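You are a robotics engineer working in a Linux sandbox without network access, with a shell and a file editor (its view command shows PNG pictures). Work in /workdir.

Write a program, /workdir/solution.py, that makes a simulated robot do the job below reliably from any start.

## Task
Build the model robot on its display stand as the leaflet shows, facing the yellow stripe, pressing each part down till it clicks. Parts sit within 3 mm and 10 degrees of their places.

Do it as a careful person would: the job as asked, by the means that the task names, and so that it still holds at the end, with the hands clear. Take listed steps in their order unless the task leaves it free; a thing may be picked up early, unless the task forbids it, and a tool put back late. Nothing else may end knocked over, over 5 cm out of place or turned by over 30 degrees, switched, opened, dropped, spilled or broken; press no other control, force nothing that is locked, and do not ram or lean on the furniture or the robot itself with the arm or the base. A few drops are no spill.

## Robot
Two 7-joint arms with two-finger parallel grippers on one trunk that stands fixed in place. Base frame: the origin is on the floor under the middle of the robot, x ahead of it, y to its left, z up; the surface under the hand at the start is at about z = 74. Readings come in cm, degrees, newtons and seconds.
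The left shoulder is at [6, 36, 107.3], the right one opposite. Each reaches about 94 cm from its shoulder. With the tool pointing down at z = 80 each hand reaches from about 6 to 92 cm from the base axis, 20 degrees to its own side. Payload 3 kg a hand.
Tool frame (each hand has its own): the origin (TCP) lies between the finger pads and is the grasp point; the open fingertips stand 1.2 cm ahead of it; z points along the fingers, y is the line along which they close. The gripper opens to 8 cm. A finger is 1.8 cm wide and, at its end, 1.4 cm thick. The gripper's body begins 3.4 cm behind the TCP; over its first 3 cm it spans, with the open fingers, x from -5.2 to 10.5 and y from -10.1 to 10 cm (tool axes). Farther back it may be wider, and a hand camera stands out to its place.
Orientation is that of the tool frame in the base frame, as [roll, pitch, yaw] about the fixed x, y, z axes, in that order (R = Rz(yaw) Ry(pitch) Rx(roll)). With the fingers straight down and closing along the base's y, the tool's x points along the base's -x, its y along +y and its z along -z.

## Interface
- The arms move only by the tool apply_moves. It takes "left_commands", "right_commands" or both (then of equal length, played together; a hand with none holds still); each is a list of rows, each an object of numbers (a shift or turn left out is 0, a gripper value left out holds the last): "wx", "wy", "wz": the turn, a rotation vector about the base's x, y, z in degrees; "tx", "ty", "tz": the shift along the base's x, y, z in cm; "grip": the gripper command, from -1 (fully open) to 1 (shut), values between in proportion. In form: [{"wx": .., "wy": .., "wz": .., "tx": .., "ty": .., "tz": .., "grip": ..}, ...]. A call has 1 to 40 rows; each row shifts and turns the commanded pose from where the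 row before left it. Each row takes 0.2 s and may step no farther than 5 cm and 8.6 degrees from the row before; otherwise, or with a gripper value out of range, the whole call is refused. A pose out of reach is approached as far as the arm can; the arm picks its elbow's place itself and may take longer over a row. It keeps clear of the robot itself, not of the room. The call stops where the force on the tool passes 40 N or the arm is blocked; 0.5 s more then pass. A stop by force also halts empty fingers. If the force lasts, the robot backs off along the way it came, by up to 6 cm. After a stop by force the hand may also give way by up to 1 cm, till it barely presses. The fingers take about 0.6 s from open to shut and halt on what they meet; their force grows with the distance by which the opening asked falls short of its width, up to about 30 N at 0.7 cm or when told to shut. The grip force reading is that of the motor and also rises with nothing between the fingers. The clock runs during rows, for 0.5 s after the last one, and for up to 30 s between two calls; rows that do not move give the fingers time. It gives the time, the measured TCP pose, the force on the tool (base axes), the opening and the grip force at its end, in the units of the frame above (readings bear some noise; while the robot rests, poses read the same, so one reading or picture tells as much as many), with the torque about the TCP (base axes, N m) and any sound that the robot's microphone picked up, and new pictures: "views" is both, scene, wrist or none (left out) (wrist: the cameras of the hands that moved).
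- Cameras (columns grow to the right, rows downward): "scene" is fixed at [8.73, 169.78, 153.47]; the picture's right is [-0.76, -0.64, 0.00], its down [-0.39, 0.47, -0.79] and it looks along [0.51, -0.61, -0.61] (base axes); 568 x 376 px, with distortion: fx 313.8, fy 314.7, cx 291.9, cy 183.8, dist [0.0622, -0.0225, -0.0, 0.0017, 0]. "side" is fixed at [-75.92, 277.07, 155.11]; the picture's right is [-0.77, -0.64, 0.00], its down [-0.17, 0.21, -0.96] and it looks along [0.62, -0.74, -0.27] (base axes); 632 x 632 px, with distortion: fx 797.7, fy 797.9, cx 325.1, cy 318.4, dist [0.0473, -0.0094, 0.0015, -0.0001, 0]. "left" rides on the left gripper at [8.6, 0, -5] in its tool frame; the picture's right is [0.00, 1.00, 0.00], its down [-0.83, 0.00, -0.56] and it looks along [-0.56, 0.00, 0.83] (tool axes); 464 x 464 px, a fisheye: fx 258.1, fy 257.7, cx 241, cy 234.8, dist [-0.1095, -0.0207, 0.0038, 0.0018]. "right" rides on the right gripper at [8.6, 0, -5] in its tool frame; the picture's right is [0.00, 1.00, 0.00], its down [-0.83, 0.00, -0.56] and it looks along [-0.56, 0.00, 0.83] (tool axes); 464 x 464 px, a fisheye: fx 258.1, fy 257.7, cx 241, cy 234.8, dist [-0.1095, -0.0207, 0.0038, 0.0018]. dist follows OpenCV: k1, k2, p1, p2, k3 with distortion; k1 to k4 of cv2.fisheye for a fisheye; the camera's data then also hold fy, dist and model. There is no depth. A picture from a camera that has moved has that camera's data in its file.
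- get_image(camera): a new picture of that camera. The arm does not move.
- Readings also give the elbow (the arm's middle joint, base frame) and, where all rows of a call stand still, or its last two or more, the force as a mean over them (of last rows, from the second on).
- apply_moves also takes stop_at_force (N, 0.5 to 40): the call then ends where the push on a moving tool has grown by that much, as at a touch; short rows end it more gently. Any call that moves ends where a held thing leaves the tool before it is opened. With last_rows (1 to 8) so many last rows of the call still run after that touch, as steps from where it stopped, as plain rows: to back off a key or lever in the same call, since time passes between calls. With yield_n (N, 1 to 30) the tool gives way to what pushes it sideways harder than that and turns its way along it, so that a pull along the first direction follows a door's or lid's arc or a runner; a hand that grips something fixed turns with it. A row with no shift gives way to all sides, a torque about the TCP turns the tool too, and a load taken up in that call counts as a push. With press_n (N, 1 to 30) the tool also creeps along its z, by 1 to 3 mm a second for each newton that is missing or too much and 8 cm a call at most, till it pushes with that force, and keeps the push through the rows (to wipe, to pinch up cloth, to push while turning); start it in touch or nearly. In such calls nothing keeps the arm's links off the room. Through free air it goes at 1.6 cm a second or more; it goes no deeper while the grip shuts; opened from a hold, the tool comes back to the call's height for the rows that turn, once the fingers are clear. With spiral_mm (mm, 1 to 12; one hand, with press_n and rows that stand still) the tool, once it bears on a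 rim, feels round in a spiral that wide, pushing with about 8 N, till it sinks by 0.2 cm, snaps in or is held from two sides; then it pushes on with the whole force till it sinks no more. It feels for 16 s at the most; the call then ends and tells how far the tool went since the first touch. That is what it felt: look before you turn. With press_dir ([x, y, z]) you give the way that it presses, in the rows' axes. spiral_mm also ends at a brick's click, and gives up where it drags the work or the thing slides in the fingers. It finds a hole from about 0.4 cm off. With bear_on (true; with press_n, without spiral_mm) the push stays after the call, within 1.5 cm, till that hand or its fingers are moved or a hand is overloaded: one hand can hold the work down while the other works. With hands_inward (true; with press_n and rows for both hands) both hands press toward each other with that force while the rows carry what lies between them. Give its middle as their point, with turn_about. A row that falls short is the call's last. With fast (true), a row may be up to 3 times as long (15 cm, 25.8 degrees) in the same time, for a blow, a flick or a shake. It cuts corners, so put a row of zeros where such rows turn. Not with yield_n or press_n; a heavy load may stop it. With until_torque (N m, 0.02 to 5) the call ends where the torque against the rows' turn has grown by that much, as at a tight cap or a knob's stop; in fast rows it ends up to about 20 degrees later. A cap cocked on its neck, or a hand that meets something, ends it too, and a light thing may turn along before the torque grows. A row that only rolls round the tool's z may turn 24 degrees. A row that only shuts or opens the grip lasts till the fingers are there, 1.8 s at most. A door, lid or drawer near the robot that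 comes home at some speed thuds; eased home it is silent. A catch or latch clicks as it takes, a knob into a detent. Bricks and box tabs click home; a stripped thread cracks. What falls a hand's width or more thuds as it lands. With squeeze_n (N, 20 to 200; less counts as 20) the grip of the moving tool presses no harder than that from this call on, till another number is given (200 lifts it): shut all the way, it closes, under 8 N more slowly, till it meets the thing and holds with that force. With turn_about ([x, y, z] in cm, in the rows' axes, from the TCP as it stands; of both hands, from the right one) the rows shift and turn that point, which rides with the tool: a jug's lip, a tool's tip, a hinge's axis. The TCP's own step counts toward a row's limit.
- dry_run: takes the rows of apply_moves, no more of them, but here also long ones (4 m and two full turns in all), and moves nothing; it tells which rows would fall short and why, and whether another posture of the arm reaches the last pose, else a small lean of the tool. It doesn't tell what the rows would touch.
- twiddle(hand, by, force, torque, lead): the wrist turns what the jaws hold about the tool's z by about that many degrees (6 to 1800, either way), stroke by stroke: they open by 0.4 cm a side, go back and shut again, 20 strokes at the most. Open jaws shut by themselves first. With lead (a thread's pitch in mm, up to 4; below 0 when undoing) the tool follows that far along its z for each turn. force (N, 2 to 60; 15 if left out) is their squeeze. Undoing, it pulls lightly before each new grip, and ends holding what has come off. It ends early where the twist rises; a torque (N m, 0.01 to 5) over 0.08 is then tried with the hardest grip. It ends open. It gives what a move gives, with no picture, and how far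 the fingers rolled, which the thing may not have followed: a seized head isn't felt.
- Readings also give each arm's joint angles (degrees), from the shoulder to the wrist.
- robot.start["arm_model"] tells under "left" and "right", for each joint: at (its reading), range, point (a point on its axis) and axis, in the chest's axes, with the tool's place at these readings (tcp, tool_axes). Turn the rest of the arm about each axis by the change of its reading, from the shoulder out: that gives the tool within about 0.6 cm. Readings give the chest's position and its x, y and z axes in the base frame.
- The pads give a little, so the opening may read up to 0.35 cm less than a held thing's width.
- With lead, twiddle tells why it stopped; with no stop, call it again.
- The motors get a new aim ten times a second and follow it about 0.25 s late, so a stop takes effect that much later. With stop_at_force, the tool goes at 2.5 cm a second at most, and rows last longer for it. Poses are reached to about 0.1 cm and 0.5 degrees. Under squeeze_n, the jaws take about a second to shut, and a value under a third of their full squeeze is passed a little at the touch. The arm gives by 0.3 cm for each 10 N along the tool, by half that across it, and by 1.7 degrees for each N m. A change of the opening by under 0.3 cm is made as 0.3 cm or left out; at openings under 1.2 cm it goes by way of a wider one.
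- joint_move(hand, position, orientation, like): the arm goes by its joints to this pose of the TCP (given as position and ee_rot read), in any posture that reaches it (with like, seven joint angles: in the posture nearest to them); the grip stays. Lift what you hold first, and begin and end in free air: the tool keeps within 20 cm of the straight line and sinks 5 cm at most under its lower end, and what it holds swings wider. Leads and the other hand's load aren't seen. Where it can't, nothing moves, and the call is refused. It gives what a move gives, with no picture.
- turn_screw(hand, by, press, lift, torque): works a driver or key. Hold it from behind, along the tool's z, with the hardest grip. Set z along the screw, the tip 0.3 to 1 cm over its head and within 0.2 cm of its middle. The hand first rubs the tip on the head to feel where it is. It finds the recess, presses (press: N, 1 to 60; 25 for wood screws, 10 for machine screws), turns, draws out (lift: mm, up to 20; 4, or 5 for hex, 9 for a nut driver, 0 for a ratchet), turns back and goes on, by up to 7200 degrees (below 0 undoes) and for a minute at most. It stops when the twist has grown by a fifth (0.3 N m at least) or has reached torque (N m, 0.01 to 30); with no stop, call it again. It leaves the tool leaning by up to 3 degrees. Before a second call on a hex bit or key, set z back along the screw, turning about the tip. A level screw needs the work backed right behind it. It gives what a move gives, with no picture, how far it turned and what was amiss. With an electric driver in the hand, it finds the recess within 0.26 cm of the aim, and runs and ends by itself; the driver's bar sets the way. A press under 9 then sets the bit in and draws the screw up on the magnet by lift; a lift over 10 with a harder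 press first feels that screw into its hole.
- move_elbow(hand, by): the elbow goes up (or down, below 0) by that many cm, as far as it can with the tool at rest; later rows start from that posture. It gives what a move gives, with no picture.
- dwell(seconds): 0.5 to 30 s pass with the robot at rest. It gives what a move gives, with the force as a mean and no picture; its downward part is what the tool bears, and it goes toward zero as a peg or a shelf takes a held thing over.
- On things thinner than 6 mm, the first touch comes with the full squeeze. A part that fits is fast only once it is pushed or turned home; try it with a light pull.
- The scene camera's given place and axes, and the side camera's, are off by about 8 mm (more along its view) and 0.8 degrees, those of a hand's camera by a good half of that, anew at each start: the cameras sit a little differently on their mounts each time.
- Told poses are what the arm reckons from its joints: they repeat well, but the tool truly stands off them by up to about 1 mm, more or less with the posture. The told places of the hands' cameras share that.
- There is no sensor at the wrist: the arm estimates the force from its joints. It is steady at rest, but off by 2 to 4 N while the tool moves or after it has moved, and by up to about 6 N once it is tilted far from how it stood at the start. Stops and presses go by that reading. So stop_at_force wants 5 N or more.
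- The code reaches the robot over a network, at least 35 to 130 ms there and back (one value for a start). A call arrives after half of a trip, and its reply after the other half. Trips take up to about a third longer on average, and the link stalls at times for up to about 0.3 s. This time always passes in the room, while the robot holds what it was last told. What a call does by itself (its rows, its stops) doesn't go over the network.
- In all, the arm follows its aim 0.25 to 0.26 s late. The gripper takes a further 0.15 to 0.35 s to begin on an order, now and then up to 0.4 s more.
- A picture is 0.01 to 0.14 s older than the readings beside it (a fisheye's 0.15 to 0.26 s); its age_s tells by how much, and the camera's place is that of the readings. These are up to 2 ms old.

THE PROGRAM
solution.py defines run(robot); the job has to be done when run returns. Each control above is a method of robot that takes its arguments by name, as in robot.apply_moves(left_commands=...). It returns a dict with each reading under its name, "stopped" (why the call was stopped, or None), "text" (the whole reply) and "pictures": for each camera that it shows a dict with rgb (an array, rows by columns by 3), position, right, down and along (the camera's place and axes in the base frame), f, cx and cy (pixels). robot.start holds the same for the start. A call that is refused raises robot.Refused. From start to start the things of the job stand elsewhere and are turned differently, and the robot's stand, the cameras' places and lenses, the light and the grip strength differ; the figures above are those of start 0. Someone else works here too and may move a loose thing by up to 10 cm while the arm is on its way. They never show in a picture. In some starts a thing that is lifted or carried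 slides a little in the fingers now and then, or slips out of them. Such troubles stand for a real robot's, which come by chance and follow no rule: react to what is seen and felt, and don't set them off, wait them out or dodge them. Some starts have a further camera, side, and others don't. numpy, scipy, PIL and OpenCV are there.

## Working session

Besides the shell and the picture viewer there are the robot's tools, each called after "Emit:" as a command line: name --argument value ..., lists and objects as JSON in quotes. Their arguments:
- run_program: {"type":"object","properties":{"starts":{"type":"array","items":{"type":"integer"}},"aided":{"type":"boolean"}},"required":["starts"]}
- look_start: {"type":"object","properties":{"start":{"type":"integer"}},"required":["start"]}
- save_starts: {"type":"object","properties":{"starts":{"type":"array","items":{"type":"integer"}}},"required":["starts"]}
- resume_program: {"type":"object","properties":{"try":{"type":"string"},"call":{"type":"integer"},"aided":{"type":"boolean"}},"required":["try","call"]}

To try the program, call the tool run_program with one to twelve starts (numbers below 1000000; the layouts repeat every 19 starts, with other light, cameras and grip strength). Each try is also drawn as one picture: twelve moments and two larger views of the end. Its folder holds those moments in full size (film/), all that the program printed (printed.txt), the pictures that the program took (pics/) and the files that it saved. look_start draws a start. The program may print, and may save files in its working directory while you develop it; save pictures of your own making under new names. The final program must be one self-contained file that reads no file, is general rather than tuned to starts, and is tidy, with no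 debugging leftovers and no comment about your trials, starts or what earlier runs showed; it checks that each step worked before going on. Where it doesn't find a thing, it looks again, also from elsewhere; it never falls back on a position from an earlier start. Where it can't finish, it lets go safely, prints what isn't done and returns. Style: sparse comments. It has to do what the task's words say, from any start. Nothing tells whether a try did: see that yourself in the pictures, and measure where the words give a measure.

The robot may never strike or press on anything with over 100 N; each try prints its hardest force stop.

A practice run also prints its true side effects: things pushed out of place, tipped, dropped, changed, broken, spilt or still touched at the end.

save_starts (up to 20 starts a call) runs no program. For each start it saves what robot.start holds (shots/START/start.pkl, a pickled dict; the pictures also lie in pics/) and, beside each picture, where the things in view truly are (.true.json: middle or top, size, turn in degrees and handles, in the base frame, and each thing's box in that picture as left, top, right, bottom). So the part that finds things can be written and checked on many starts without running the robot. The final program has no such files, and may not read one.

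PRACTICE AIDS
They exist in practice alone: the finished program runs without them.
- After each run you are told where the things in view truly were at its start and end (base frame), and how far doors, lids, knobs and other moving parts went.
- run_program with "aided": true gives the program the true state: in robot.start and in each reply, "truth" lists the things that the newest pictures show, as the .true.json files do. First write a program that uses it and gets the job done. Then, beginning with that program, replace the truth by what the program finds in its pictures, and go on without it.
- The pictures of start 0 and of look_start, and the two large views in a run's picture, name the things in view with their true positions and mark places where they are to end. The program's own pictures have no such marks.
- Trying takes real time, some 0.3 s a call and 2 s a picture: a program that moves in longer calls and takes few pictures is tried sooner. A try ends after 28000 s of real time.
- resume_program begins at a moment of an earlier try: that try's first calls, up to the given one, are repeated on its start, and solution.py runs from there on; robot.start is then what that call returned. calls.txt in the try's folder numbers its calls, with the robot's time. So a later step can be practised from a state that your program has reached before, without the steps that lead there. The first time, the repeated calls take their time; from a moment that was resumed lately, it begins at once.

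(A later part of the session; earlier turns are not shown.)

```bash
cd /workdir && cat src/d_arm.py
```

```text
from c_vision import *


# ---------------------------------------------------------------- arms

class Chain:
    """Kinematics of one arm, for many poses at once."""

    def __init__(self, model, chest):
        self.axes = unit(np.array(model['axis'], float))
        self.points = np.array(model['point']) + chest
        self.at = np.radians(model['at'])
        self.low, self.high = np.radians(model['range']).T
        self.tool = frame(np.array(model['tool_axes']).T, np.array(model['tcp']) + chest)
        self.cross = [np.cross(np.eye(3), a) for a in self.axes]

    def forward(self, q):
        R, p = np.tile(np.eye(3), (len(q), 1, 1)), np.zeros((len(q), 3))
        axes, points = [], []
        for j, K in enumerate(self.cross):
            axes.append(R @ self.axes[j])
            points.append(R @ self.points[j] + p)
            a = (q[:, j] - self.at[j])[:, None, None]
            R = R @ (np.eye(3) + np.sin(a) * K + (1 - np.cos(a)) * K @ K)
            p = points[-1] - R @ self.points[j]
        return frame(R, p) @ self.tool, np.stack(axes, 1), np.stack(points, 1)

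    def inverse(self, goals):
        """Elbow-up joint angles (degrees), and the degrees left to the nearest limit."""
        q = np.tile(np.radians([0., 25, 0, 105, 0, 50, 0]), (len(goals), 1))
        out = goals[:, :3, 3] - 20 * goals[:, :3, 2] - self.points[0]
        q[:, 0] = np.arctan2(out[:, 1], out[:, 0]) * self.axes[0, 2]
        for step in range(24):
            T, axes, points = self.forward(q)
            for joint, column in ((4, 2), (5, 2), (6, 0)) if step < 4 else ():
                now, wanted = (np.cross(axes[:, joint], pose[:, :3, column]) for pose in (T, goals))
                q[:, joint] += np.arctan2((np.cross(now, wanted) * axes[:, joint]).sum(1), (now * wanted).sum(1) + .02)
                T, axes, points = self.forward(q)
            spin = Rotation.from_matrix(goals[:, :3, :3] @ T[:, :3, :3].transpose(0, 2, 1)).as_rotvec()
            error = np.hstack([goals[:, :3, 3] - T[:, :3, 3], 25 * spin])
            J = np.concatenate([np.cross(axes, T[:, None, :3, 3] - points), 25 * axes], 2)
            drift = np.zeros_like(q)
            if step < 18:
                drift[:, 2] = -.4 * q[:, 2]
                drift[:, 5] = np.maximum(.25 - q[:, 5], 0)
            wanted = error - (drift[:, None] @ J)[:, 0]
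            damped = J.transpose(0, 2, 1) @ J + (20 if step < 8 else 1) * np.eye(6)
            dq = drift + (J @ np.linalg.solve(damped, wanted[..., None]))[..., 0]
            q += dq / np.maximum(1, np.abs(dq).max(1, keepdims=True) / .5)
            q[:, :6] = np.clip(q[:, :6], self.low[:6], self.high[:6])
        middle = (self.low[6] + self.high[6]) / 2
        q[:, 6] = (q[:, 6] - middle + np.pi) % (2 * np.pi) - np.pi + middle
        room = np.degrees(np.minimum(q - self.low, self.high - q))
        room[:, 3] = np.minimum(room[:, 3], np.degrees(q[:, 3]) - 32)
        return np.degrees(q), np.where(norm(error) < .3, room.min(1), -1.)


# ---------------------------------------------------------------- collisions

Boxes = namedtuple('Boxes', 'pose half')


def boxes(bounds, T=np.eye(4)):
    """Boxes from rows of x0, x1, y0, y1, z0, z1 in the frame or frames T."""
    bounds = np.asarray(bounds, float)
    low, high = bounds[..., 0::2], bounds[..., 1::2]
    pose = T[..., None, :, :] @ shift((low + high) / 2)
    return Boxes(pose, np.broadcast_to((high - low) / 2, pose.shape[:-2] + (3,)))


def joined(*sets):
    return Boxes(np.concatenate([s.pose for s in sets], -3), np.concatenate([s.half for s in sets], -2))


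def hull(S):
    """Middles and half sizes of upright boxes round the boxes S."""
    return np.float32(S.pose[..., :3, 3]), np.float32(np.abs(S.pose[..., :3, :3]) @ S.half[..., None])[..., 0]


def bottom(S):
    return np.subtract(*hull(S))[..., 2].min(-1)


def gaps(A, B, cap=3.):
    """For each row of the boxes A, the least gap to the boxes B (one set, or one for each row)."""
    (a, ra), (b, rb) = hull(A), hull(B)
    near = True
    for k in range(3):
        near = near & (np.abs(a[:, :, None, k] - b[..., None, :, k]) < ra[:, :, None, k] + rb[..., None, :, k] + cap)
    least = np.full(len(a), cap)
    pairs = np.argwhere(near)
    for first in range(0, len(pairs), 20000):
        n, i, j = pairs[first:first + 20000].T
        j = (n, j) if b.ndim == 3 else j
        T = inv(A.pose[n, i]) @ B.pose[j]
        own, other = np.broadcast_to(np.eye(3), (len(n), 3, 3)), T[:, :3, :3].transpose(0, 2, 1)
        edges = unit(np.cross(own[:, :, None], other[:, None]).reshape(-1, 9, 3) + 1e-7)
        axes = np.concatenate([own, other, edges], 1)
        gap = (np.abs(axes @ T[:, :3, 3:]) - np.abs(axes) @ A.half[n, i][..., None]
               - np.abs(axes @ T[:, :3, :3]) @ B.half[j][..., None])
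        np.minimum.at(least, n, gap.max((1, 2)))
    return least


FINGER = np.array([(-.9, .9, 0, 1.45, -.6, 1.2), (-1, 1, 0, 2, -1.4, -.6), (-1.05, 1.05, 0, 2.55, -3.4, -1.4)])
PALM = np.array([(-3.2, 3.2, -6, 6, -11.5, -3.4), (-2.6, 2.6, -10.2, 10.2, -10.5, -3.4),
                 (-5.3, -3, -1.7, 1.7, -8.4, -4.8), (7.4, 11.1, -1.7, 1.7, -8.6, -4.6),
                 (3, 8.5, -1.2, 1.2, -10, -6.5), (-4.5, 4.5, -4.5, 4.5, -26, -11.5), (-3.5, 3.5, -9, 9, -15.5, -11.5)])
FINGER_SHAPE, PALM_SHAPE = (Shape([block(DARK, *bounds) for bounds in part], 20) for part in (FINGER, PALM))


def screens(T, width):
    """A gripper as shapes that hide things from a camera."""
    return [(PALM_SHAPE, T)] + [(FINGER_SHAPE, T @ turn(Z, side) @ shift(width / 2 * Y)) for side in (0, 180)]


def gripper(T, width, slack=0.):
    """The boxes of a gripper whose fingers sweep from width to width + slack."""
    half = np.broadcast_to(width, T.shape[:-2])[..., None, None] / 2
    one = FINGER + half * [0, 0, 1, 1, 0, 0] + np.array([0, 0, 0, slack / 2, 0, 0])
    two = one[..., [0, 1, 3, 2, 4, 5]] * [1, 1, -1, -1, 1, 1]
    return joined(boxes(np.concatenate([one, two], -2), T), boxes(PALM, T))


def links(chain, q):
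    """The boxes of wrist and forearm."""
    _, axes, points = chain.forward(np.radians(q))
    parts, sense = [], np.sign(((points[:, 3] - points[:, 5]) * axes[:, 4]).sum(1))[:, None]
    for along, bounds in ((unit(points[:, 6] - points[:, 5]), [(-5.5, 13.5, -5.5, 5.5, -5.5, 5.5)]),
                          (axes[:, 4] * sense, [(-5.5, 40, -6, 6, -6.5, 6.5), (-4.8, 26, -4.8, 4.8, -12.5, 12.5)])):
        R = np.stack([along, np.cross(axes[:, 5], along), axes[:, 5]], 2)
        parts.append(boxes(bounds, frame(R, points[:, 5])))
    return joined(*parts)


# ---------------------------------------------------------------- motion

DOWN = frame(np.diag([-1., 1, -1]))
STILL = [{}, {}]
EMPTY = .15  # what shut jaws read at most with nothing between them


def route(A, B, vias=(), extra=0., step=2.5):
    """Poses from A to B through vias (x, y, z, share of the turn done); the tool rolls by extra degrees more."""
    tilt = swing(A[:3, 2], B[:3, 2])
    roll = heading(inv(tilt @ A) @ B) + extra
    tilt = untwist(tilt)[3:]
    knots, samples = np.array([(*A[:3, 3], 0), *vias, (*B[:3, 3], 1)]), []
    for a, b in zip(knots, knots[1:]):
        if norm(b - a) > 1e-6 or not vias:
            count = max(norm(b[:3] - a[:3]) / step, (b[3] - a[3]) * (np.degrees(norm(tilt)) + abs(roll)) / 8)
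            samples += [*np.linspace(a, b, int(count) + 2)[1:], b]
    samples = np.array(samples or knots)
    share = samples[:, 3]
    poses = frame(Rotation.from_rotvec(share[:, None] * tilt).as_matrix()) @ A @ turn(Z, share * roll)
    return placed(poses, samples[:, :3])


def detours(a, b, side, back):
    """Sets of vias from a to b, the shortest first."""
    found = {}
    for height, aside, share in itertools.product((0, 83, 88, 93, 99, 104), lattice((0, -back), (0, 14)), (.5, 0, 1)):
        up, over = np.maximum(a, (-999, -999, height)), np.maximum(b, (-999, -999, height))
        middle = (up + over) / 2 + (aside[0], aside[1] * side, 0)
        vias = ((*up, 0), (*middle, share), (*over, 1))
        found[vias] = norm(np.diff([a, up, middle, over, b], axis=0)).sum() + 8 * abs(share - .5)
    return [()] + sorted(found, key=found.get)


def rows(start, poses):
    before = np.concatenate([start[None], poses[:-1]])
    spin = Rotation.from_matrix(poses[:, :3, :3] @ before[:, :3, :3].transpose(0, 2, 1)).as_rotvec(degrees=True)
    steps = np.hstack([poses[:, :3, 3] - before[:, :3, 3], spin])
    return [dict(zip(('tx', 'ty', 'tz', 'wx', 'wy', 'wz'), map(float, step))) for step in steps]


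Load = namedtuple('Load', 'name pose width')


class Rig:
    """The two hands with their cameras.

    fix corrects a camera's place on its mount. base takes a hand's told poses to true ones;
    offset does so as the last picture of the mat's grid showed it.
    """

    def __init__(self, robot):
        self.robot, self.state, self.heard = robot, robot.start, ''
        chest = np.array(self.state['chest position'])
        self.chain = {hand: Chain(self.state['arm_model'][hand], chest) for hand in HANDS}
        self.mount = {hand: inv(self.told(hand)) @ camera_pose(self.state['pictures'][hand]) for hand in HANDS}
        self.fix, self.base, self.offset = ({hand: np.eye(4) for hand in HANDS} for _ in range(3))
        self.load, self.mat, self.dropped = dict.fromkeys(HANDS), None, None

    def call(self, control, **arguments):
        try:
            self.state = {**self.state, **getattr(self.robot, control)(**arguments)}
        except self.robot.Refused as refusal:
            raise Trouble(f'{control} was refused: {refusal}')
        self.heard += ' '.join(line for line in self.state['text'].splitlines() if line.startswith('heard'))
        for hand, load in self.load.items():
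            if load and self.width(hand) < max(load.width / 2 - .3, EMPTY):
                self.dropped, self.load[hand] = self.part(hand), None
                raise Trouble(f'the {load.name} slipped out of the {hand} hand')

    def clicks(self):
        """How many joints were heard to click home, less those heard to come apart."""
        return self.heard.count('snap') - self.heard.count('pop')

    def told(self, hand):
        R = Rotation.from_euler('xyz', self.state[hand + '_ee_rot'], degrees=True).as_matrix()
        return frame(R, self.state[hand + '_position'])

    def tool(self, hand):
        return self.offset[hand] @ self.told(hand)

    def width(self, hand):
        return self.state[hand + '_gripper_width']

    def force(self, hand):
        return np.array(self.state[hand + '_force'])

    def joints(self, hand):
        return np.array(self.state[hand + '_joint angles'])

    def posture(self, hand):
        """The joint angles that the collision checks assume for the hand's pose, and how far the arm is off them."""
        q = self.chain[hand].inverse(self.told(hand)[None])[0][0]
        return q, np.abs(q - self.joints(hand)).max()

    def look(self, hand):
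        self.call('get_image', camera=hand)
        picture, back = self.state['pictures'][hand], inv(self.mount[hand] @ self.fix[hand])
        other = back @ inv(self.tool(hand)) @ self.tool(OTHER[hand])
        view = View(picture, screens(back, self.width(hand)) + screens(other, self.width(OTHER[hand])))
        view.pose = self.base[hand] @ view.told @ self.fix[hand]
        if self.mat is not None:
            pin(view, self.mat)
            self.offset[hand] = view.pose @ inv(view.told @ self.fix[hand])
        return view

    def part(self, hand):
        return self.tool(hand) @ self.load[hand].pose

    def send(self, hand, steps, **options):
        for first in range(0, len(steps), 40):
            self.call('apply_moves', **{hand + '_commands': steps[first:first + 40]}, **options)
            if self.state['stopped']:
                break

    def grip(self, hand, width):
        self.send(hand, [{'grip': float(1 - min(width, 8) / 4)}])
        return self.width(hand)

    def line(self, hand, goal, step=2., **options):
        """Moves straight to the goal; tells whether the tool got there."""
        start = self.tool(hand)
        self.send(hand, rows(start, route(start, goal, step=step)) + STILL, **options)
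        distance, degrees = apart(self.tool(hand), goal)
        return distance < .4 and degrees < 2

    def nudge(self, shifts, count=1):
        """Shifts the aims of one or both hands together, in so many rows."""
        self.call('apply_moves', **{hand + '_commands': [dict(zip(('tx', 'ty', 'tz'), map(float, by / count)))] * count
                                    for hand, by in shifts.items()})

    def settle(self, hand, goal, point=np.zeros(3), within=.07):
        """Takes out what is left of a move, as judged at a point of the tool."""
        for _ in range(3):
            distance, degrees = apart(self.tool(hand), goal, point)
            if distance < within and degrees < .6:
                break
            start = self.tool(hand)
            self.send(hand, rows(start, (start @ twist(.7 * untwist(inv(start) @ goal)))[None]) + STILL)

    def body(self, hand, poses, q):
        parts = [gripper(poses, self.width(hand)), links(self.chain[hand], q)]
        if self.load[hand]:
            parts.append(boxes(SHAPES[self.load[hand].name].bounds, poses @ self.load[hand].pose))
        return joined(*parts)

    def standing(self, hand):
        return Boxes(*(a[0] for a in self.body(hand, self.tool(hand)[None], self.joints(hand)[None])))

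    def rolls(self, hand, start, goal):
        """The extra rolls with which the last joint stays within its range."""
        chain, found = self.chain[hand], []
        for extra in (0, -360, 360):
            poses = np.concatenate([start[None], route(start, goal, extra=extra, step=8)])
            last = np.unwrap(np.r_[self.joints(hand)[6], chain.inverse(poses)[0][:, 6]], period=360)[-1]
            if chain.low[6] < np.radians(last) < chain.high[6]:
                found.append(extra)
        return found

    def find_way(self, hand, goal, obstacles):
        start, chain = self.tool(hand), self.chain[hand]
        obstacles, refusals = joined(obstacles, self.standing(OTHER[hand])), 0
        ways = detours(start[:3, 3], goal[:3, 3], SIDE[hand], 4 if self.load[hand] else 12)
        for extra, vias in itertools.product(self.rolls(hand, start, goal), ways):
            poses = np.concatenate([start[None], route(start, goal, vias, extra)])
            q, room = chain.inverse(poses)
            if room[2:].min(initial=room[-1]) < 0:
                continue
            gap = gaps(self.body(hand, poses, q), obstacles, 2.)
            gone = np.r_[0, np.cumsum(norm(np.diff(poses[:, :3, 3], axis=0)))]
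            if (gap < np.minimum(np.minimum(gap[0] + gone / 5, gap[-1] + (gone[-1] - gone) / 5), 1.8) - .1).any():
                continue
            sparse = poses[np.unique(np.linspace(1, len(poses) - 1, 40).astype(int))]
            try:
                if 'short' not in self.robot.dry_run(**{hand + '_commands': rows(start, sparse)})['text']:
                    return poses
            except self.robot.Refused:
                continue
            refusals += 1
            if refusals == 5:
                break
        return None

    def travel(self, hand, goal, obstacles):
        poses = self.find_way(hand, goal, obstacles)
        if poses is None:
            raise NoWay(f'the {hand} hand finds no free way')
        self.send(hand, rows(poses[0], poses[1:]) + STILL)
        distance, degrees = apart(self.tool(hand), goal)
        if self.state['stopped'] or distance > 1 or degrees > 4:
            raise Trouble(f'the {hand} hand did not arrive')

    def stances(self, hand, target, distance, slants, obstacles):
        """Free tool poses from which the hand's camera has the target well in view, with their costs."""
        yaw, pitch, around, slant = lattice(np.arange(-180, 180, 20), (-15, 0, 15, 30), np.arange(0, 360, 30),
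                                            slants).T
        sight = (turn(Z, around) @ turn(Y, -slant))[:, :3, :3] @ -Z
        poses = turn(Z, yaw) @ turn(Y, -pitch) @ DOWN
        poses[:, :3, 3] = target - distance * sight - poses[:, :3, :3] @ self.mount[hand][:3, 3]
        aside = angle((poses @ self.mount[hand])[:, :3, :3] @ (0, -.2, 1), sight)
        keep = aside < 24
        poses, sight, cost = poses[keep], sight[keep], (aside[keep] / 20) ** 2 + np.abs(pitch[keep]) / 30
        q, room = self.chain[hand].inverse(poses)
        free = gaps(self.body(hand, poses, q), joined(obstacles, self.standing(OTHER[hand]))) > 2
        across = unit(np.cross(sight, Z))
        rays = boxes([(-.5, .5, -.5, .5, -distance, -min(distance - 1, 9))],
                     frame(np.stack([across, np.cross(sight, across), sight], 2), target))
        cost += 4 * (gaps(rays, obstacles, .1) < 0) + np.maximum(30 - room, 0) / 15
        cost += np.abs(q - self.joints(hand)).sum(1) / 150
        keep = free & (room > 10)
        return poses[keep], sight[keep], cost[keep]

    def take(self, hand, poses, cost, obstacles):
        """Goes to the cheapest of the poses that it finds a way to."""
        for i in np.argsort(cost)[:6]:
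            try:
                return self.travel(hand, poses[i], obstacles)
            except NoWay:
                pass
        raise NoWay(f'the {hand} hand finds no place to look from')
```

```bash
cd /workdir && cat src/e_desk.py src/g_bearings.py src/h_push.py
```

```text
from d_arm import *


# ---------------------------------------------------------------- the work place

# In the mat's frame: the mat, the desk, and margins round them where other things stand.
ROOM = [(-12, 12, -44, 44, -.8, 0), (-15, 60, -90, 90, -10, -.8), (26, 60, -90, 90, 0, 12), (-15, 60, 56, 90, 0, 12),
        (-15, 60, -90, -56, 0, 12), (-15, 60, 62, 90, 0, 50), (-15, 60, -90, -62, 0, 50), (-15, 26, -56, -51, 0, 3)]
LEAFLET_LEAN = 36


@lru_cache(None)
def model(built):
    """The stand with the parts built so far."""
    return Shape(SOLIDS['stand'] + [solid._replace(corners=solid.corners + SEATS[name])
                                    for name in built for solid in SOLIDS[name]])


def blobs(views, mat, xs, ys, z, colours):
    """The patches of some colours on the desk, each as its places in the mat's frame."""
    places = lattice(xs, ys, [z])
    found = (desk_map(views, apply(mat, places), colours) > .55).reshape(len(xs), -1)
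    labels, count = ndimage.label(ndimage.binary_opening(found))
    return [places[labels.ravel() == k + 1] for k in range(count)]


def find_leaflet(views, mat):
    sheets = blobs(views, mat, np.arange(12, 20, .2), np.arange(-56, 56, .2), -.8, [WHITE, GREY])
    sheet = max(sheets, key=lambda places: np.ptp(places[:, 1]), default=None)
    if sheet is None or np.ptp(sheet[:, 1]) < 40:
        foot, right, left = 14, -56, 56
    else:
        foot = np.median([sheet[sheet[:, 1] == y, 0].min() for y in np.unique(sheet[:, 1])]) - .3
        right, left = sheet[:, 1].min() - 2, sheet[:, 1].max() + 2
    return boxes([(0, 6, right, left, 0, 34)], mat @ shift([foot, 0, -.8]) @ turn(Y, LEAFLET_LEAN))


def find_posts(views, mat):
    found = []
    for places in blobs(views, mat, np.arange(-11, 11, .2), np.arange(-43, 43, .2), .2, [WOOD]):
        middle = np.median(places, 0)
        wooden = desk_map(views, apply(mat, middle + np.arange(12)[:, None] * .4 * Z), [WOOD])
        if len(places) > 12:
            found.append(np.repeat(middle * (1, 1, 0), 2) + (-1, 1, -1, 1, 0, .7 + .4 * np.r_[wooden > .8 * wooden[0], False].argmin()))
    return boxes(np.reshape(found, (-1, 6)), mat)


def find_clutter(views, mat):
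    """Tall boxes over the bulky things that stand just beyond the mat's ends."""
    xs, ys, found = np.arange(-12, 18, .5), np.arange(45, 64, .5), []
    for side in (1, -1):
        covered = desk_map(views, apply(mat, lattice(xs, side * ys, [-.8])), [WOOD, BLUE]) < .4
        bulky = ndimage.binary_opening(covered.reshape(len(xs), -1), np.ones((9, 9)))
        found += [(x - 1, x + 2.5, *sorted((side * (ys[row.argmax()] - 1), side * 62)), 0, 12)
                  for x, row in zip(xs[::4], bulky.reshape(-1, 4, len(ys)).any(1)) if row[:24].any()]
    return boxes(np.reshape(found, (-1, 6)), mat)


class Desk:
    """What is known of the mat, the stand, the loose parts and what else is in the way."""

    def __init__(self, views, mat, stand):
        self.mat, self.stand = mat, stand
        self.parts, self.built, self.misses = {}, (), []
        self.fixtures = joined(boxes(ROOM, mat), *(find(views, mat) for find in (find_leaflet, find_posts, find_clutter)))

    def seat(self, name):
        return self.stand @ shift(SEATS[name])

    def ground(self, points, ramp=2.5):
        beyond = (np.abs(apply(inv(self.mat), points)[:, :2]) - (12, 44)).max(1)
        x, y = np.abs(apply(inv(self.stand), points)[:, :2]).T
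        on_stand = (x < 6.8) & (y < 5.8) & (x + y < 10.2)
        return MAT_TOP + 1.4 * on_stand - MAT_THICKNESS * np.clip((beyond + .3) / ramp, 0, 1)

    def bodies(self, near, but=None):
        """The things that may hide what is at a point."""
        return [(model(self.built), self.stand)] + [(SHAPES[name], T) for name, T in self.parts.items()
                                                    if name != but and norm(T[:3, 3] - near) < 13]

    def things(self, but=None):
        return joined(boxes(model(self.built).bounds, self.stand),
                      *(boxes(SHAPES[name].bounds, T) for name, T in self.parts.items() if name != but))

    def obstacles(self, but=None):
        return joined(self.fixtures, self.things(but))

    def overlaps(self, name, T, others):
        core = SHAPES[name].bounds + np.tile((.3, -.3), 3)
        return gaps(boxes(core[(np.diff(core)[:, ::2] > 0).all(1)], T[None]), others, .1)[0] < 0

    def mimicry(self, name, T, view):
        """The share of a part's solids that have the same colour behind them on the model."""
        shape, built, back = SHAPES[name], model(self.built), inv(self.stand)
        eye = apply(back, view.eye)
        depth, which, _ = built.cast(eye, apply(back @ T, shape.bounds.reshape(-1, 3, 2).mean(2)) - eye)
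        return np.mean(np.isfinite(depth) & (built.colours[which] == shape.colours))

    def weigh(self, name, T, views):
        """A part's likeness, lowered where it would sink in, float or lean, may be the model, or was reached for in vain."""
        like = likeness(views, SHAPES[name], T, [(model(self.built), self.stand)])
        corners = apply(T, SHAPES[name].corners)
        lowest = (corners[:, 2] - self.ground(corners, .3)).min()
        doubt = .4 * max(-.2 - lowest, 0) + .15 * np.clip(lowest - .25, 0, 1) + .03 * (T[2, 2] < .8)
        doubt += .08 * (self.ground(corners) > MAT_TOP).all() + .5 * np.mean([self.mimicry(name, T, view) for view in views]) ** 2
        ups = [(rest @ symmetries(name))[:, 2, :3] for rest in rests(name, 0)]
        doubt += .1 * (angle(np.vstack(ups), T[2, :3]).min() > 25)
        doubt += .12 * sum(apart(T, missed, SHAPES[name].middle)[0] < 2.5 for missed in self.misses)
        return like._replace(quality=like.quality - doubt)

    def guess(self, name, T):
        """Takes a part to lie on the mat below a pose."""
        self.parts[name] = shift([*apply(T, SHAPES[name].middle)[:2], MAT_TOP]) @ rests(name, 4)[0]

    def review(self, views, near, but):
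        """Looks anew for the parts near a point that the pictures do not show at their places."""
        for name, T in list(self.parts.items()):
            middle, bodies = apply(T, SHAPES[name].middle), self.bodies(T[:3, 3], name)
            seeing = [view for view in views if view.clear(middle[None], bodies)[0] and angle(view.eye - middle, Z) < 55]
            if name != but and norm(middle - near) < 16 and seeing and likeness(seeing, SHAPES[name], T, bodies).quality < .2:
                self.search(views, [name], middle[:2] - 12, middle[:2] + 12)

    def search(self, views, names, low, high, cell=CELL, count=6, on_stand=False, lowest=.45):
        """Finds loose parts, the clearest first; what is found is ruled out for the others."""
        for name in names:
            self.parts.pop(name, None)
        hiding = [(model(self.built), self.stand)]
        sweep, found = Sweep(views, low, high, self.ground, hiding, cell), []
        if not on_stand:
            sweep.cover(boxes([(-7, 7, -6, 6, -3, 3)], self.stand), 0)
        for least, number, leaning in ((.75, count, False), (.62, 2 * count, False), (lowest, 3 * count, True)):
            taken = self.things()
            sweep.cover(taken, 1.1)
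            for name in set(names) - set(self.parts):
                for T in sweep.guesses(name, number) + (sweep.guesses(name, 2 * count, True) if leaning else []):
                    seeing, T = settled(views, SHAPES[name], T, hiding)
                    if seeing:
                        found.append((self.weigh(name, T, seeing), name, T))
            assigned = set(self.parts)
            for like, name, T in sorted(found, key=lambda f: -f[0].score):
                if name not in assigned and like.quality > lowest and not self.overlaps(name, T, taken):
                    assigned.add(name)
                    taken = joined(taken, boxes(SHAPES[name].bounds, T))
                    if like.quality > least:
                        self.parts[name] = T
            if set(names) <= set(self.parts):
                break
from f_plan import *


# ---------------------------------------------------------------- getting one's bearings

ON_MAT = (.5, .5, .005, .02, .02, 5)


def first_sight(rig):
    """A rough pose of the stand, from high over the desk."""
    anything = boxes([(35, 150, -100, 100, 0, 92)])
    for place, hand in itertools.product((None, (52, 17), (64, 17), (44, 22)), HANDS):
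        if place:
            rig.travel(hand, shift([place[0], SIDE[hand] * place[1], 104]) @ DOWN, anything)
        stand = spot_stand([rig.look(hand)], (40, -35), (95, 35))
        if stand is not None:
            return stand
    raise Trouble('the stand is not in view')


def circle_stand(rig, hand, stand, obstacles):
    """Views the stand from several sides and calibrates the hand's camera roughly by them."""
    views, stands, used = [], [], []
    for _ in range(8):
        poses, _, cost = rig.stances(hand, stand[:3, 3], 19, (15, 30, 45), obstacles)
        for T in used[-3:]:
            cost += np.maximum(70 - np.degrees(norm(untwist(inv(T) @ poses)[:, 3:])), 0) / 12
            cost += np.maximum(25 - angle(T[:3, 2], poses[:, :3, 2]), 0) / 20
        rig.take(hand, poses, cost, obstacles)
        used.append(rig.tool(hand))
        view = rig.look(hand)
        seen = spot_stand([view], stand[:2, 3] - 12, stand[:2, 3] + 12)
        if seen is not None:
            if apart(seen, stand)[0] > 3.5:
                views, stands = [], []
            views, stands, stand = views + [view], stands + [seen], seen
        if len(views) == 4:
            return views, *calibrate_by_stand(views, stands)
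    raise Trouble(f'the {hand} camera does not make out the stand')


def overlook(rig, hand, middle, obstacles, visit=0):
    """Pictures of one half of the desk; each visit takes them from other places."""
    views = []
    for y in np.array([8, 22, 36]) + 7 * (visit % 2):
        eye = middle + ((-10, SIDE[hand] * y, 27), (-4, SIDE[hand] * y, 23), (-14, SIDE[hand] * y, 22))[visit % 3]
        yaw, pitch = lattice((0, 25, 50), (0, 12, 24)).T
        poses = shift(eye) @ turn(Z, -SIDE[hand] * yaw) @ turn(Y, -pitch) @ DOWN @ shift(-rig.mount[hand][:3, 3])
        poses[:, 2, 3] += np.maximum(2.5 - gaps(gripper(poses, 8), obstacles), 0) * 2
        try:
            rig.take(hand, poses, pitch / 12 + yaw / 50 + 10 * (rig.chain[hand].inverse(poses)[1] < 12), obstacles)
        except NoWay:
            continue
        views.append(rig.look(hand))
    return views


def get_bearings(rig):
    """Calibrates both cameras on the stand and the mat's grid. Gives the desk, the hands' resting poses and the views."""
    stand = first_sight(rig)
    middle = stand[:3, 3] - (3.5, 0, 1.4)
    parks = {hand: shift(middle + (-10, SIDE[hand] * 41, 28)) @ DOWN for hand in HANDS}
    rough = joined(boxes(ROOM + [(-15, 26, -56, 56, 0, 6)], shift(middle)),
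                   boxes([(0, 6, -56, 56, 0, 34)], shift(middle + (13.8, 0, -.8)) @ turn(Y, LEAFLET_LEAN)))
    rig.travel('right', parks['right'], rough)
    views, fixes = {}, {}
    for hand in HANDS:
        views[hand], fixes[hand], stand = circle_stand(rig, hand, stand, rough)
        views[hand] += overlook(rig, hand, middle, rough)
        rig.travel(hand, parks[hand], rough)
        for view in views[hand]:
            view.pose = view.told @ fixes[hand]
    every = views['left'] + views['right']
    mat, mats = find_mat(every, stand), {}
    for hand in HANDS:
        rig.fix[hand], mats[hand] = calibrate_by_grid(views[hand], fixes[hand], mat)
    rig.mat = mat = placed(turn(Z, heading(mats['right'])), [*np.mean([*mats.values()], 0)[:2, 3], MAT_TOP])
    for hand in HANDS:
        rig.base[hand] = rig.offset[hand] = mat @ inv(mats[hand])
        for view in views[hand]:
            view.pose = rig.base[hand] @ view.told @ rig.fix[hand]
            pin(view, mat)
    stand = placed(turn(Z, heading(stand)), [*stand[:2, 3], MAT_TOP + 1.4])
    return Desk(every, mat, fit(views['right'][:4], SHAPES['stand'], stand, slack=ON_MAT)), parks, every
from g_bearings import *


# ---------------------------------------------------------------- pushing

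PEG, ENTERED = .7, .585  # a peg's height, and the height under which a part has got onto it
TOUCH, FULL = 4.5, 32  # the newtons of a touch and of a full push
PROBES = [np.zeros(3)] + [apply(turn(Z, degrees), radius * X) for radius, first in ((.11, 0), (.19, 30), (.22, 0))
                          for degrees in range(first, 360, 60)]


class Push:
    """A push with one hand that grows in small steps and is taken off again the same way.

    idle holds the force readings of the unloaded hands.
    """

    def __init__(self, rig, hand, idle):
        self.rig, self.hand, self.idle = rig, hand, idle
        self.top, self.heard = rig.tool(hand)[2, 3], rig.heard
        self.sent = {who: np.zeros(3) for who in idle}

    def give(self, hand):
        """How far a hand yields to one upright newton."""
        return .015 * (1 + self.rig.tool(hand)[2, 2] ** 2)

    def bear(self, newtons, depth, rung=4., brace=None):
        """Steps down till the force or the depth is reached or something is heard.

        The other hand keeps up at its brace: it either props the model just off the mat, so that
        it takes the whole load, or holds it down with its share of the force.
        """
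        rig, hand, helper = self.rig, self.hand, OTHER[self.hand]
        for _ in range(36):
            force = {who: rig.force(who) - idle for who, idle in self.idle.items()}
            lift = rig.tool(hand)[2, 3] - self.top
            if force[hand][2] > newtons or lift < -depth or rig.heard != self.heard or norm(self.sent.get(helper, X)) > 2:
                return
            shifts = {who: .01 * (f - np.clip(f, -2.5, 2.5)) * (1, 1, 0) for who, f in force.items()}
            more = rung
            if brace:
                behind = .1 - lift if brace.sense > 0 else self.give(helper) * (brace.share * force[hand][2] - force[helper][2])
                more *= behind < .07
                shifts[helper][2] = brace.sense * (np.clip(behind, -.1, .12) + more * brace.share * self.give(helper))
            shifts[hand][2] = -more * self.give(hand)
            self.sent = {who: self.sent[who] + by for who, by in shifts.items()}
            rig.nudge(shifts)
            if rig.state['stopped']:
                return

    def ease(self):
        self.rig.nudge({who: -by for who, by in self.sent.items()}, 3)
```

```bash
cd /workdir && cat src/f_plan.py
```

```text
from e_desk import *


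# ---------------------------------------------------------------- grasps

class Table:
    """A tuple of equally long columns."""

    def pick(self, i):
        return type(self)(*(column[i] for column in self))

    @classmethod
    def of(cls, tables):
        return cls(*map(np.concatenate, zip(*tables)))


class Grasps(Table, namedtuple('Grasps', 'pose width cost seat_cost')):
    """Tool poses in a part's frame, with how poor each is for holding the part and for pressing it home."""


class Braces(Table, namedtuple('Braces', 'pose sense share cost')):
    """Tool poses in the stand's frame, each with the way it pushes and the share of the load that it takes."""


SLACK, BACK = 1.2, 4.5  # how much wider than a part the jaws open, and from how far they approach it
JAW = lattice(np.linspace(-1.1, 1.1, 12), [0.], np.arange(-3.4, 1.5, .2))
PAD = (np.abs(JAW[:, 0]) < 1) & (JAW[:, 2] > -.7) & (JAW[:, 2] < 1.1)


@lru_cache(None)
def relief(name, axis):
    """How far a part stands out each way along one of its axes, on a grid of millimetres."""
    ticks, n = np.arange(-90, 91) * .1, np.eye(3)[axis]
    plane = lattice(ticks, ticks) @ np.delete(np.eye(3), axis, 0)
    return [(20 - SHAPES[name].cast(plane + 20 * way, np.tile(-way, (len(plane), 1)))[0]).astype(np.float32)
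            for way in (n, -n)]


def rate(name, poses, axis):
    """Centres tool poses that close along an axis of the part between its faces, and rates them."""
    cells = np.clip(np.rint(np.delete(apply(poses, JAW), axis, 2) * 10).astype(int) + 90, 0, 180) @ (181, 1)
    sides = [heights[cells] for heights in relief(name, axis)]
    tops = np.maximum([side.max(1) for side in sides], -9)
    contact = PAD & (sides[0] > tops[0][:, None] - .07) & (sides[1] > tops[1][:, None] - .07)
    poses, area = poses.copy(), contact.sum(1) * .04
    poses[:, axis, 3] = (tops[0] - tops[1]) / 2
    centre = contact @ JAW / np.maximum(contact.sum(1), 1)[:, None]
    point = apply(poses, centre[:, None])[:, 0]
    cost = 1.5 / np.sqrt(area + .01) + np.abs(centre[:, 0]) + .15 * norm(point - SHAPES[name].middle)
    cost[(area < .15) | (tops.sum(0) > 6.6)] = np.inf
    cost[apply(inv(poses), SHAPES[name].corners)[..., 2].min(1) < -3.1] = np.inf
    lever = norm(point[:, :2] * np.where(np.arange(2) == axis, .45, 1))
    seat_cost = (lever / .4) ** 2 + .12 * np.abs(point[:, 2]) + (angle(poses[:, :3, 2], -Z) / 40) ** 2
    seat_cost[(lever > .9) | (area < .25) | (axis == 2)] = np.inf
    return Grasps(poses, tops.sum(0), cost, seat_cost)


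@lru_cache(None)
def grasps(name):
    """For each way to close and to approach, the best few places on the part at several depths."""
    shape, found = SHAPES[name], []
    spacing = 1.2 if shape.radius > 1.5 else 0
    for axis, degrees in itertools.product(range(3), range(0, 360, 15)):
        n = np.eye(3)[axis]
        T = turn(n, degrees) @ frame(np.roll(np.eye(3), axis - 1, 0))
        corners = apply(inv(T), shape.corners)
        low, high = np.rint(corners.min(0) / .25), np.rint(corners.max(0) / .25)
        places = .25 * lattice(np.arange(low[0], high[0] + 1), [0.], np.arange(low[2] - 3, low[2] + 13))
        rated = rate(name, T @ shift(places), axis)
        for cost, count in ((rated.cost.copy(), 5 if spacing else 8), (rated.cost + rated.seat_cost, 1)):
            for _ in range(count):
                if np.isfinite(cost.min()):
                    aside = np.abs(places[:, 0] - places[cost.argmin(), 0])
                    found.append(rated.pick((aside < .01) & (cost < cost.min() + 1.3)))
                    cost[(aside < .01) | (aside < spacing) & (np.abs(rated.width - rated.width[cost.argmin()]) < .3)] = np.inf
    every = Grasps.of(found + [some._replace(pose=some.pose @ turn(Z, 180)) for some in found])
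    keys = (symmetries(name)[:, None] @ every.pose).reshape(-1, len(every.pose), 16) @ np.sqrt(np.arange(16) + 2.1)
    return every.pick(np.unique(keys.min(0).round(4), return_index=True)[1])


def squared(name, pose, opening):
    """The grasp that the jaws made as they shut to this opening on a part at this pose in the tool's frame."""
    twins = pose @ symmetries(name)
    pose = twins[np.abs(twins[:, 1, :3]).max(1).round(3).argmax()]
    axis = np.abs(pose[1, :3]).argmax()
    errors = lattice(np.arange(-2, 3) * .15, [0.], np.arange(-2, 3) * .15)
    near = rate(name, inv(swing(pose[:3, axis] * np.sign(pose[1, axis]), Y) @ pose) @ shift(errors), axis)
    doubt = 3 * np.maximum(np.abs(near.width - opening) - .2, 0) + norm(errors)
    i = doubt.argmin()
    return Grasps(near.pose[i] @ shift(-errors[i]), near.width[i], near.cost[i], (near.seat_cost + 8 * (doubt - doubt[i])).min())


def held(load):
    """The grasp by which a part is held. One that is held askew cannot be pressed home."""
    square = squared(*load)
    seat_cost = square.seat_cost if alike(load.name, load.pose, inv(square.pose), .5, 9) and square.seat_cost < 12 else np.inf
    return Grasps(inv(load.pose)[None], np.array([load.width]), np.zeros(1), np.array([seat_cost]))


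def braces(name):
    """The poses in which shut fingers touch the spots that brace the model for a part."""
    found = []
    for *spot, sense in BRACES[name]:
        yaw, dip, roll = lattice(np.arange(0, 360, 15), (4, 10, 20, 30) if sense > 0 else (15, 30, 45, 60), (0, -20, 20)).T
        tools, ones = turn(Z, yaw) @ turn(Y, 90 - dip) @ DOWN @ turn(Z, roll), np.ones(len(yaw))
        edge = np.c_[.9 * sense * ones, 1.4 * sense * np.sign(tools[:, 2, 1].round(2)), (.8 - .4 * sense) * ones]
        share = 1 if sense > 0 else .8 * min(1, lever(name) / norm(spot[:2]))
        cost = np.abs(roll) / 40 + (sense > 0) * (dip / 30) ** 2 + norm((SEATS[name] - sense * share * np.array(spot))[:2]) ** 2 / 1.5
        found.append(Braces(shift(spot) @ tools @ shift(-edge), sense * ones, share * ones, cost))
    return Braces.of(found)


# ---------------------------------------------------------------- plans

Plan = namedtuple('Plan', 'cost grasp step tool next_grasp', defaults=(np.inf, None, None, None, None))
Pick = namedtuple('Pick', 'hand tool width')
HANDOVER, RELAY = 3, 8


def backed(tools, distance=BACK):
    return tools @ shift(-distance * Z)


def raised(tools, height):
    return shift(height * Z) @ tools


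def cheapest(plans):
    return min(plans, key=lambda plan: plan.cost)


class Planner:
    """Finds how one part gets to its seat: at once, by way of the other hand, or after being laid down anew."""

    def __init__(self, rig, desk, name, parks, shunned=()):
        self.rig, self.desk, self.name, self.parks, self.shunned = rig, desk, name, parks, shunned
        self.grasps, self.obstacles = grasps(name), desk.obstacles(name)

    @cached_property
    def seats(self):
        return {hand: self.seating(hand, self.grasps)[0] for hand in HANDS}

    @cached_property
    def braces(self):
        return {hand: self.free_braces(hand) for hand in HANDS}

    def dislike(self, hand, tools):
        """The cost of being near a pose that has failed before."""
        cost = np.zeros(len(tools))
        for other, tool in self.shunned:
            if other == hand:
                turned = np.degrees(norm(untwist(inv(tool) @ tools)[:, 3:]))
                cost += 4 * (norm(tools[:, :3, 3] - tool[:3, 3]) < 2.5) * np.clip(1.5 - turned / 30, 0, 1)
        return cost

    def arm(self, hand, tools):
        """The boxes of wrist and forearm at these tool poses, and the degrees left to the joints' limits."""
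        q, room = self.rig.chain[hand].inverse(tools)
        return joined(links(self.rig.chain[hand], q), boxes(PALM[5:], tools)), room

    def slant(self, hand, tools):
        """The cost of a tool that leans, and of a camera that does not look down on the mat."""
        tilt, glance = angle(tools[:, :3, 2], -Z), angle((tools @ self.rig.mount[hand])[:, :3, 2], -Z)
        return np.where((tilt < 92) & (glance < 66), (tilt / 50) ** 2 + (glance / 55) ** 4, np.inf)

    def strain(self, hand, tools, widths, lift):
        """The cost of tool poses at which the jaws shut or open; inf where the hand does not fit or reach."""
        cost = self.slant(hand, tools)
        i = np.flatnonzero(np.isfinite(cost))
        for moved, weight in ((tools, .2), (backed(tools, 2), .1), (backed(tools), .1), (raised(tools, lift / 2), .1),
                              (raised(tools, lift), .1)):
            gap = gaps(gripper(moved[i], widths[i], SLACK), self.obstacles, 1.)
            cost[i] += np.where(gap > .1, weight / np.maximum(gap, .1) - weight, np.inf)
            i = i[gap > .1]
        if len(i):
            others = joined(self.obstacles, gripper(self.parks[OTHER[hand]], 8))
            for moved in (tools[i], raised(backed(tools[i], 2), lift)):
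                arm, room = self.arm(hand, moved)
                cost[i] += np.where((gaps(arm, others) > 1) & (room > 6), (np.maximum(30 - room, 0) / 20) ** 2, np.inf)
        return cost + self.dislike(hand, tools)

    def free_braces(self, hand):
        """The best braces from each side that the hand can get to."""
        options = braces(self.name)
        things = joined(self.obstacles, boxes(SHAPES[self.name].bounds, self.desk.seat(self.name)))
        tools = raised(self.desk.stand @ options.pose, -.3 * options.sense[:, None])
        cost = options.cost + self.dislike(hand, tools)
        for moved in (tools, backed(tools, 1.5), backed(tools)):
            arm, room = self.arm(hand, moved)
            gap = np.minimum(gaps(boxes(PALM, moved), things), gaps(arm, things) - .2)
            free = (gaps(gripper(moved, 0), things, .3) > .18) & (gap > .7) & (room > 8)
            cost += np.where(free, .3 / np.maximum(gap, .7) + (np.maximum(30 - room, 0) / 35) ** 2, np.inf)
        i = np.argsort(cost.reshape(-1, 24), 1)[:, :3] + np.arange(0, len(cost), 24)[:, None]
        return options._replace(cost=cost).pick(i[np.isfinite(cost[i])])

    def bracing(self, hand, tools, widths):
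        """For each pose of the pressing hand, the cost of each brace of the other hand."""
        options = self.braces[OTHER[hand]]
        presser = joined(*(part for moved in (tools, raised(tools, 4.5), backed(tools))
                           for part in (gripper(moved, widths, SLACK), self.arm(hand, moved)[0])))
        cost = np.tile(options.cost, (len(tools), 1))
        for k, tool in enumerate(self.desk.stand @ options.pose):
            ends = np.array([tool, backed(tool)])
            helper = joined(gripper(ends, 0), self.arm(OTHER[hand], ends)[0])
            gap = gaps(presser, Boxes(helper.pose.reshape(-1, 4, 4), helper.half.reshape(-1, 3)), 2.)
            cost[:, k] += np.where(gap > .4, 1 / np.maximum(gap, .4) - .5, np.inf)
        return cost

    def pressing(self, hand, tools, widths, lift):
        """The cost of poses from which to press the part home, with that of the best brace for each."""
        cost = self.strain(hand, tools, widths, lift)
        i = np.flatnonzero(np.isfinite(cost))
        if self.name in BRACES and len(i):
            unbraced = np.inf if lever(self.name) > UNBRACED else 7
            cost[i] += self.bracing(hand, tools[i], widths[i]).min(1, initial=unbraced)
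        return cost

    def best_turned(self, rating, hand, T, grasps, cost, lift):
        """For each grasp of the part at T, the least cost over the part's symmetries, and the tool's pose."""
        i, turned = np.flatnonzero(np.isfinite(cost)), T @ symmetries(self.name)
        total, tools = np.full(len(cost), np.inf), T @ grasps.pose
        if len(i):
            options = turned @ grasps.pose[i, None]
            rated = rating(hand, options.reshape(-1, 4, 4), np.repeat(grasps.width[i], len(turned)), lift)
            rated = rated.reshape(len(i), -1)
            total[i], tools[i] = cost[i] + rated.min(1), options[np.arange(len(i)), rated.argmin(1)]
        return total, tools

    def seating(self, hand, grasps):
        return self.best_turned(self.pressing, hand, self.desk.seat(self.name), grasps, grasps.cost + grasps.seat_cost, 4.5)

    def from_rest(self, T, relays=1):
        """The cheapest plan for the part lying at T, and the pick that it begins with."""
        picks = {hand: self.best_turned(self.strain, hand, T, self.grasps, self.grasps.cost, 3) for hand in HANDS}
        best, start = Plan(), None
        for way, hand in itertools.product((self.direct, self.handover, self.relay)[:2 + relays], HANDS):
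            plan = way(hand, self.grasps, picks[hand][0], best.cost)
            if plan.cost < best.cost:
                best, start = plan, Pick(hand, picks[hand][1][plan.grasp], self.grasps.width[plan.grasp])
        return best, start

    def askew(self, T):
        """A pick for a part that no square grasp reaches: the jaws close on it turned or off centre."""
        shape, turned = SHAPES[self.name], symmetries(self.name)
        middle, level = apply(T, shape.middle), swing(T[:3, np.abs(T[2, :3]).argmax()] * np.sign(max(T[2, :3], key=abs)), Z)
        for yaw, aside, tilt in itertools.product((0, 12, -12, 25, -25), (0 * X, -.4 * X, .4 * Y, -.4 * Y), (np.eye(4), level)):
            tools = shift(middle + aside) @ turn(Z, yaw) @ tilt @ shift(-middle) @ T @ turned[:, None] @ self.grasps.pose
            tools, cost = tools.reshape(-1, 4, 4), np.tile(self.grasps.cost, len(turned))
            keep = (angle(tools[:, :3, 2], -Z) < 48) & (cost < cost.min() + 2)
            tools, cost = tools[keep], cost[keep]
            x, y, z = np.moveaxis(np.abs(apply(inv(tools) @ T, shape.points) + 1.5 * Z), 2, 0)
            widths = 2 * (y * (x < 1.2) * (z < 2.9)).max(1)
            total = [np.where(widths < 6.8, cost + self.strain(hand, tools, widths, 3), np.inf) for hand in HANDS]
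            if np.min(total) < np.inf:
                side, i = np.unravel_index(np.argmin(total), np.shape(total))
                return Pick(HANDS[side], tools[i], widths[i])
        return None

    def from_hand(self, hand):
        best = Plan()
        for way in (self.direct, self.handover, self.relay):
            best = cheapest([best, way(hand, held(self.rig.load[hand]), np.zeros(1), best.cost)])
        return best

    def direct(self, hand, grasps, cost, bound):
        seats, tools = self.seating(hand, grasps._replace(cost=cost))
        i = seats.argmin()
        return Plan(seats[i], i, 'seat', tools[i])

    def handover(self, hand, grasps, cost, bound):
        seats = self.seats[OTHER[hand]]
        i, j = lattice(np.flatnonzero(cost < cost.min() + 3), np.flatnonzero(seats < seats.min() + 3)).T
        spread = angle(grasps.pose[i, :3, 2], self.grasps.pose[j, :3, 2])
        total = cost[i] + seats[j] + HANDOVER + np.where(spread > 65, np.abs(spread - 100) / 80, np.inf)
        order = np.argsort(total)[:min((total < bound).sum(), 6000)]
        best, tried = Plan(bound), set()
        for batch in np.array_split(order, len(order) // 300 + 1):
            batch = batch[total[batch] < best.cost - 1]
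            giver, taker = grasps.pick(i[batch]), self.grasps.pick(j[batch])
            gap = np.min([gaps(gripper(backed(giver.pose, a), giver.width, SLACK),
                               gripper(backed(taker.pose, b), taker.width, SLACK), 1.)
                          for a, b in ((0, 0), (2, 0), (0, 2))], 0) if len(batch) else np.zeros(0)
            penalty = total[batch] + .4 / np.maximum(gap, .1) - .4
            for k in np.argsort(penalty):
                pair = (giver.pose[k, :3, :3].round(2).tobytes(), taker.pose[k, :3, :3].round(2).tobytes())
                if gap[k] > .25 and pair not in tried and len(tried) < 25 and penalty[k] < best.cost - 1:
                    tried.add(pair)
                    strain, tool = self.meeting(hand, giver.pick(k), taker.pick(k))
                    best = cheapest([best, Plan(penalty[k] + strain, i[batch[k]], 'pass', tool, taker.pick(k))])
        return best if best.step else Plan()

    def meeting(self, hand, giver, taker):
        """Where, low over the mat, one hand can hold the part out to the other; and the cost of it."""
        side, other, across = SIDE[hand], OTHER[hand], inv(giver.pose) @ taker.pose
        yaw, tilt, roll = lattice(np.arange(-60, 61, 30), np.arange(0, 91, 15), np.arange(0, 360, 15)).T
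        first = turn(Z, yaw) @ turn(X, -side * tilt) @ DOWN @ turn(Z, roll)
        cost = 0
        for who, tools in ((hand, first), (other, first @ across)):
            along, glance = tools[:, :3, 2], angle((tools @ self.rig.mount[who])[:, :3, 2], -Z)
            cost = cost + (angle(along, -Z) / 80) ** 2 + (glance / 100) ** 2 + np.maximum(-along[:, 0], 0)
            cost[(along[:, 2] > .15) | (along[:, 1] * SIDE[who] > .2)] = np.inf
        turns = np.argsort(cost)[:min(np.isfinite(cost).sum(), 50)]
        spots = lattice((-3, 2), (-28, -17, 17, 28), (7, 11, 16))
        k, n = lattice(turns, np.arange(len(spots))).astype(int).T
        tools = placed(first[k], apply(self.desk.mat, spots[n]))
        cost = cost[k] + spots[n, 2] / 20 + np.abs(tools[:, 1, 3]) / 60
        poses = {hand: tools, other: tools @ across}
        part = boxes(SHAPES[self.name].bounds, tools @ inv(giver.pose))
        free = gaps(joined(part, gripper(tools, giver.width), gripper(poses[other], taker.width)), self.obstacles) > 2.5
        i = np.flatnonzero(free)[np.argsort(cost[free])[:160]]
        if not len(i):
            return np.inf, None
        bodies = []
        for who, pose in poses.items():
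            for moved, weight in ((raised(pose[i], 6), 0), (backed(pose[i]), .5), (pose[i], .5)):
                arm, room = self.arm(who, moved)
                free = (gaps(arm, self.obstacles) > 2.5) & (room > 10)
                cost[i] += np.where(free, weight * (np.maximum(35 - room, 0) / 20) ** 2, np.inf)
            cost[i] += self.dislike(who, pose[i])
            bodies.append(arm)
        cost[i[gaps(*bodies) < 2.5]] = np.inf
        i = i[cost[i].argmin()]
        return cost[i] - 1, tools[i]

    def layings(self, hand, grasps, cost):
        """The best ways to lay the part on the plane z = 0; at some risk it may be let go leaning."""
        turned = symmetries(self.name)
        i = np.tile(np.flatnonzero(np.isfinite(cost)), len(turned))
        for steadiness, lean, risk in ((10, 0, 0), (30, 18, 1.8), (10, 18, 4.8)):
            for rest in rests(self.name, steadiness):
                tools = rest @ np.repeat(turned, len(i) // len(turned), 0) @ grasps.pose[i]
                along = tools[:, :3, 2]
                spin = unit(np.cross(along, -Z)) * np.radians(np.minimum(lean, angle(along, -Z)))[:, None]
                tools = frame(Rotation.from_rotvec(spin).as_matrix()) @ tools
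                foot = apply(tools @ inv(grasps.pose[i]), SHAPES[self.name].corners)[..., 2].min(1)
                drop = np.maximum(foot - bottom(gripper(tools, grasps.width[i], SLACK)) + .15, 0)
                tools[:, 2, 3] += drop - foot
                total = np.where(drop < .4, cost[i] + 5 * drop + risk, np.inf)
                ranked = total + self.slant(hand, tools)
                if np.isfinite(ranked.min()):
                    yield rest, i[ranked.argmin()], tools[ranked.argmin()], total[ranked.argmin()]

    def free_spots(self, hand):
        spots = apply(self.desk.mat, lattice((-7, -3, 1, 5), np.arange(-30, 31, 3), [.05]))
        size = SHAPES[self.name].radius
        column = boxes([(-size, size, -size, size, .2, 3)], shift(spots))
        merit = np.minimum(gaps(column, self.desk.things(self.name), 6.), 30 * gaps(column, self.desk.fixtures, .2))
        merit = np.where(merit > .5, merit - norm(spots[:, :2] - (52, 14 * SIDE[hand])) / 7, -np.inf)
        for _ in range(4):
            if np.isfinite(merit.max()):
                spot = spots[merit.argmax()]
                merit[norm(spots - spot) < 10] = -np.inf
                yield spot

    def relay(self, hand, grasps, cost, bound, trials=8):
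        least = RELAY + min(seats.min() for seats in self.seats.values()) + 1.5
        if cost.min() + least >= bound:
            return Plan()
        places = [shift(spot) @ turn(Z, yaw) for spot in self.free_spots(hand) for yaw in range(0, 360, 30)]
        options = [(T @ rest, i, T @ tool, total) for rest, i, tool, total in self.layings(hand, grasps, cost)
                   for T in places]
        if not options:
            return Plan()
        lying, i, tools, total = map(np.array, zip(*options))
        total += self.strain(hand, tools, grasps.width[i], 3)
        promise = 6 * (1 - lying[:, 2, 2]) + 2 * lying[:, 0, 2]  # upright, or else with its top toward the robot
        best, hope = Plan(bound), total + promise / 2
        for _ in range(trials):
            k = np.where(total + least < best.cost, hope, np.inf).argmin()
            if hope[k] == np.inf or total[k] + least >= best.cost:
                break
            after = min(self.from_rest(lying[k], 0)[0].cost, 3 * RELAY + promise[k])
            best = cheapest([best, Plan(total[k] + RELAY + after, i[k], 'lay', tools[k])])
            turned = np.degrees(norm(untwist(inv(lying[k]) @ lying)[:, 3:]))
            hope += np.where(norm(lying[:, :3, 3] - lying[k, :3, 3]) < 8, 4, 1.5) * np.clip(1.2 - turned / 70, 0, 1)
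            hope[k] = np.inf
        return best if best.step else Plan()
```

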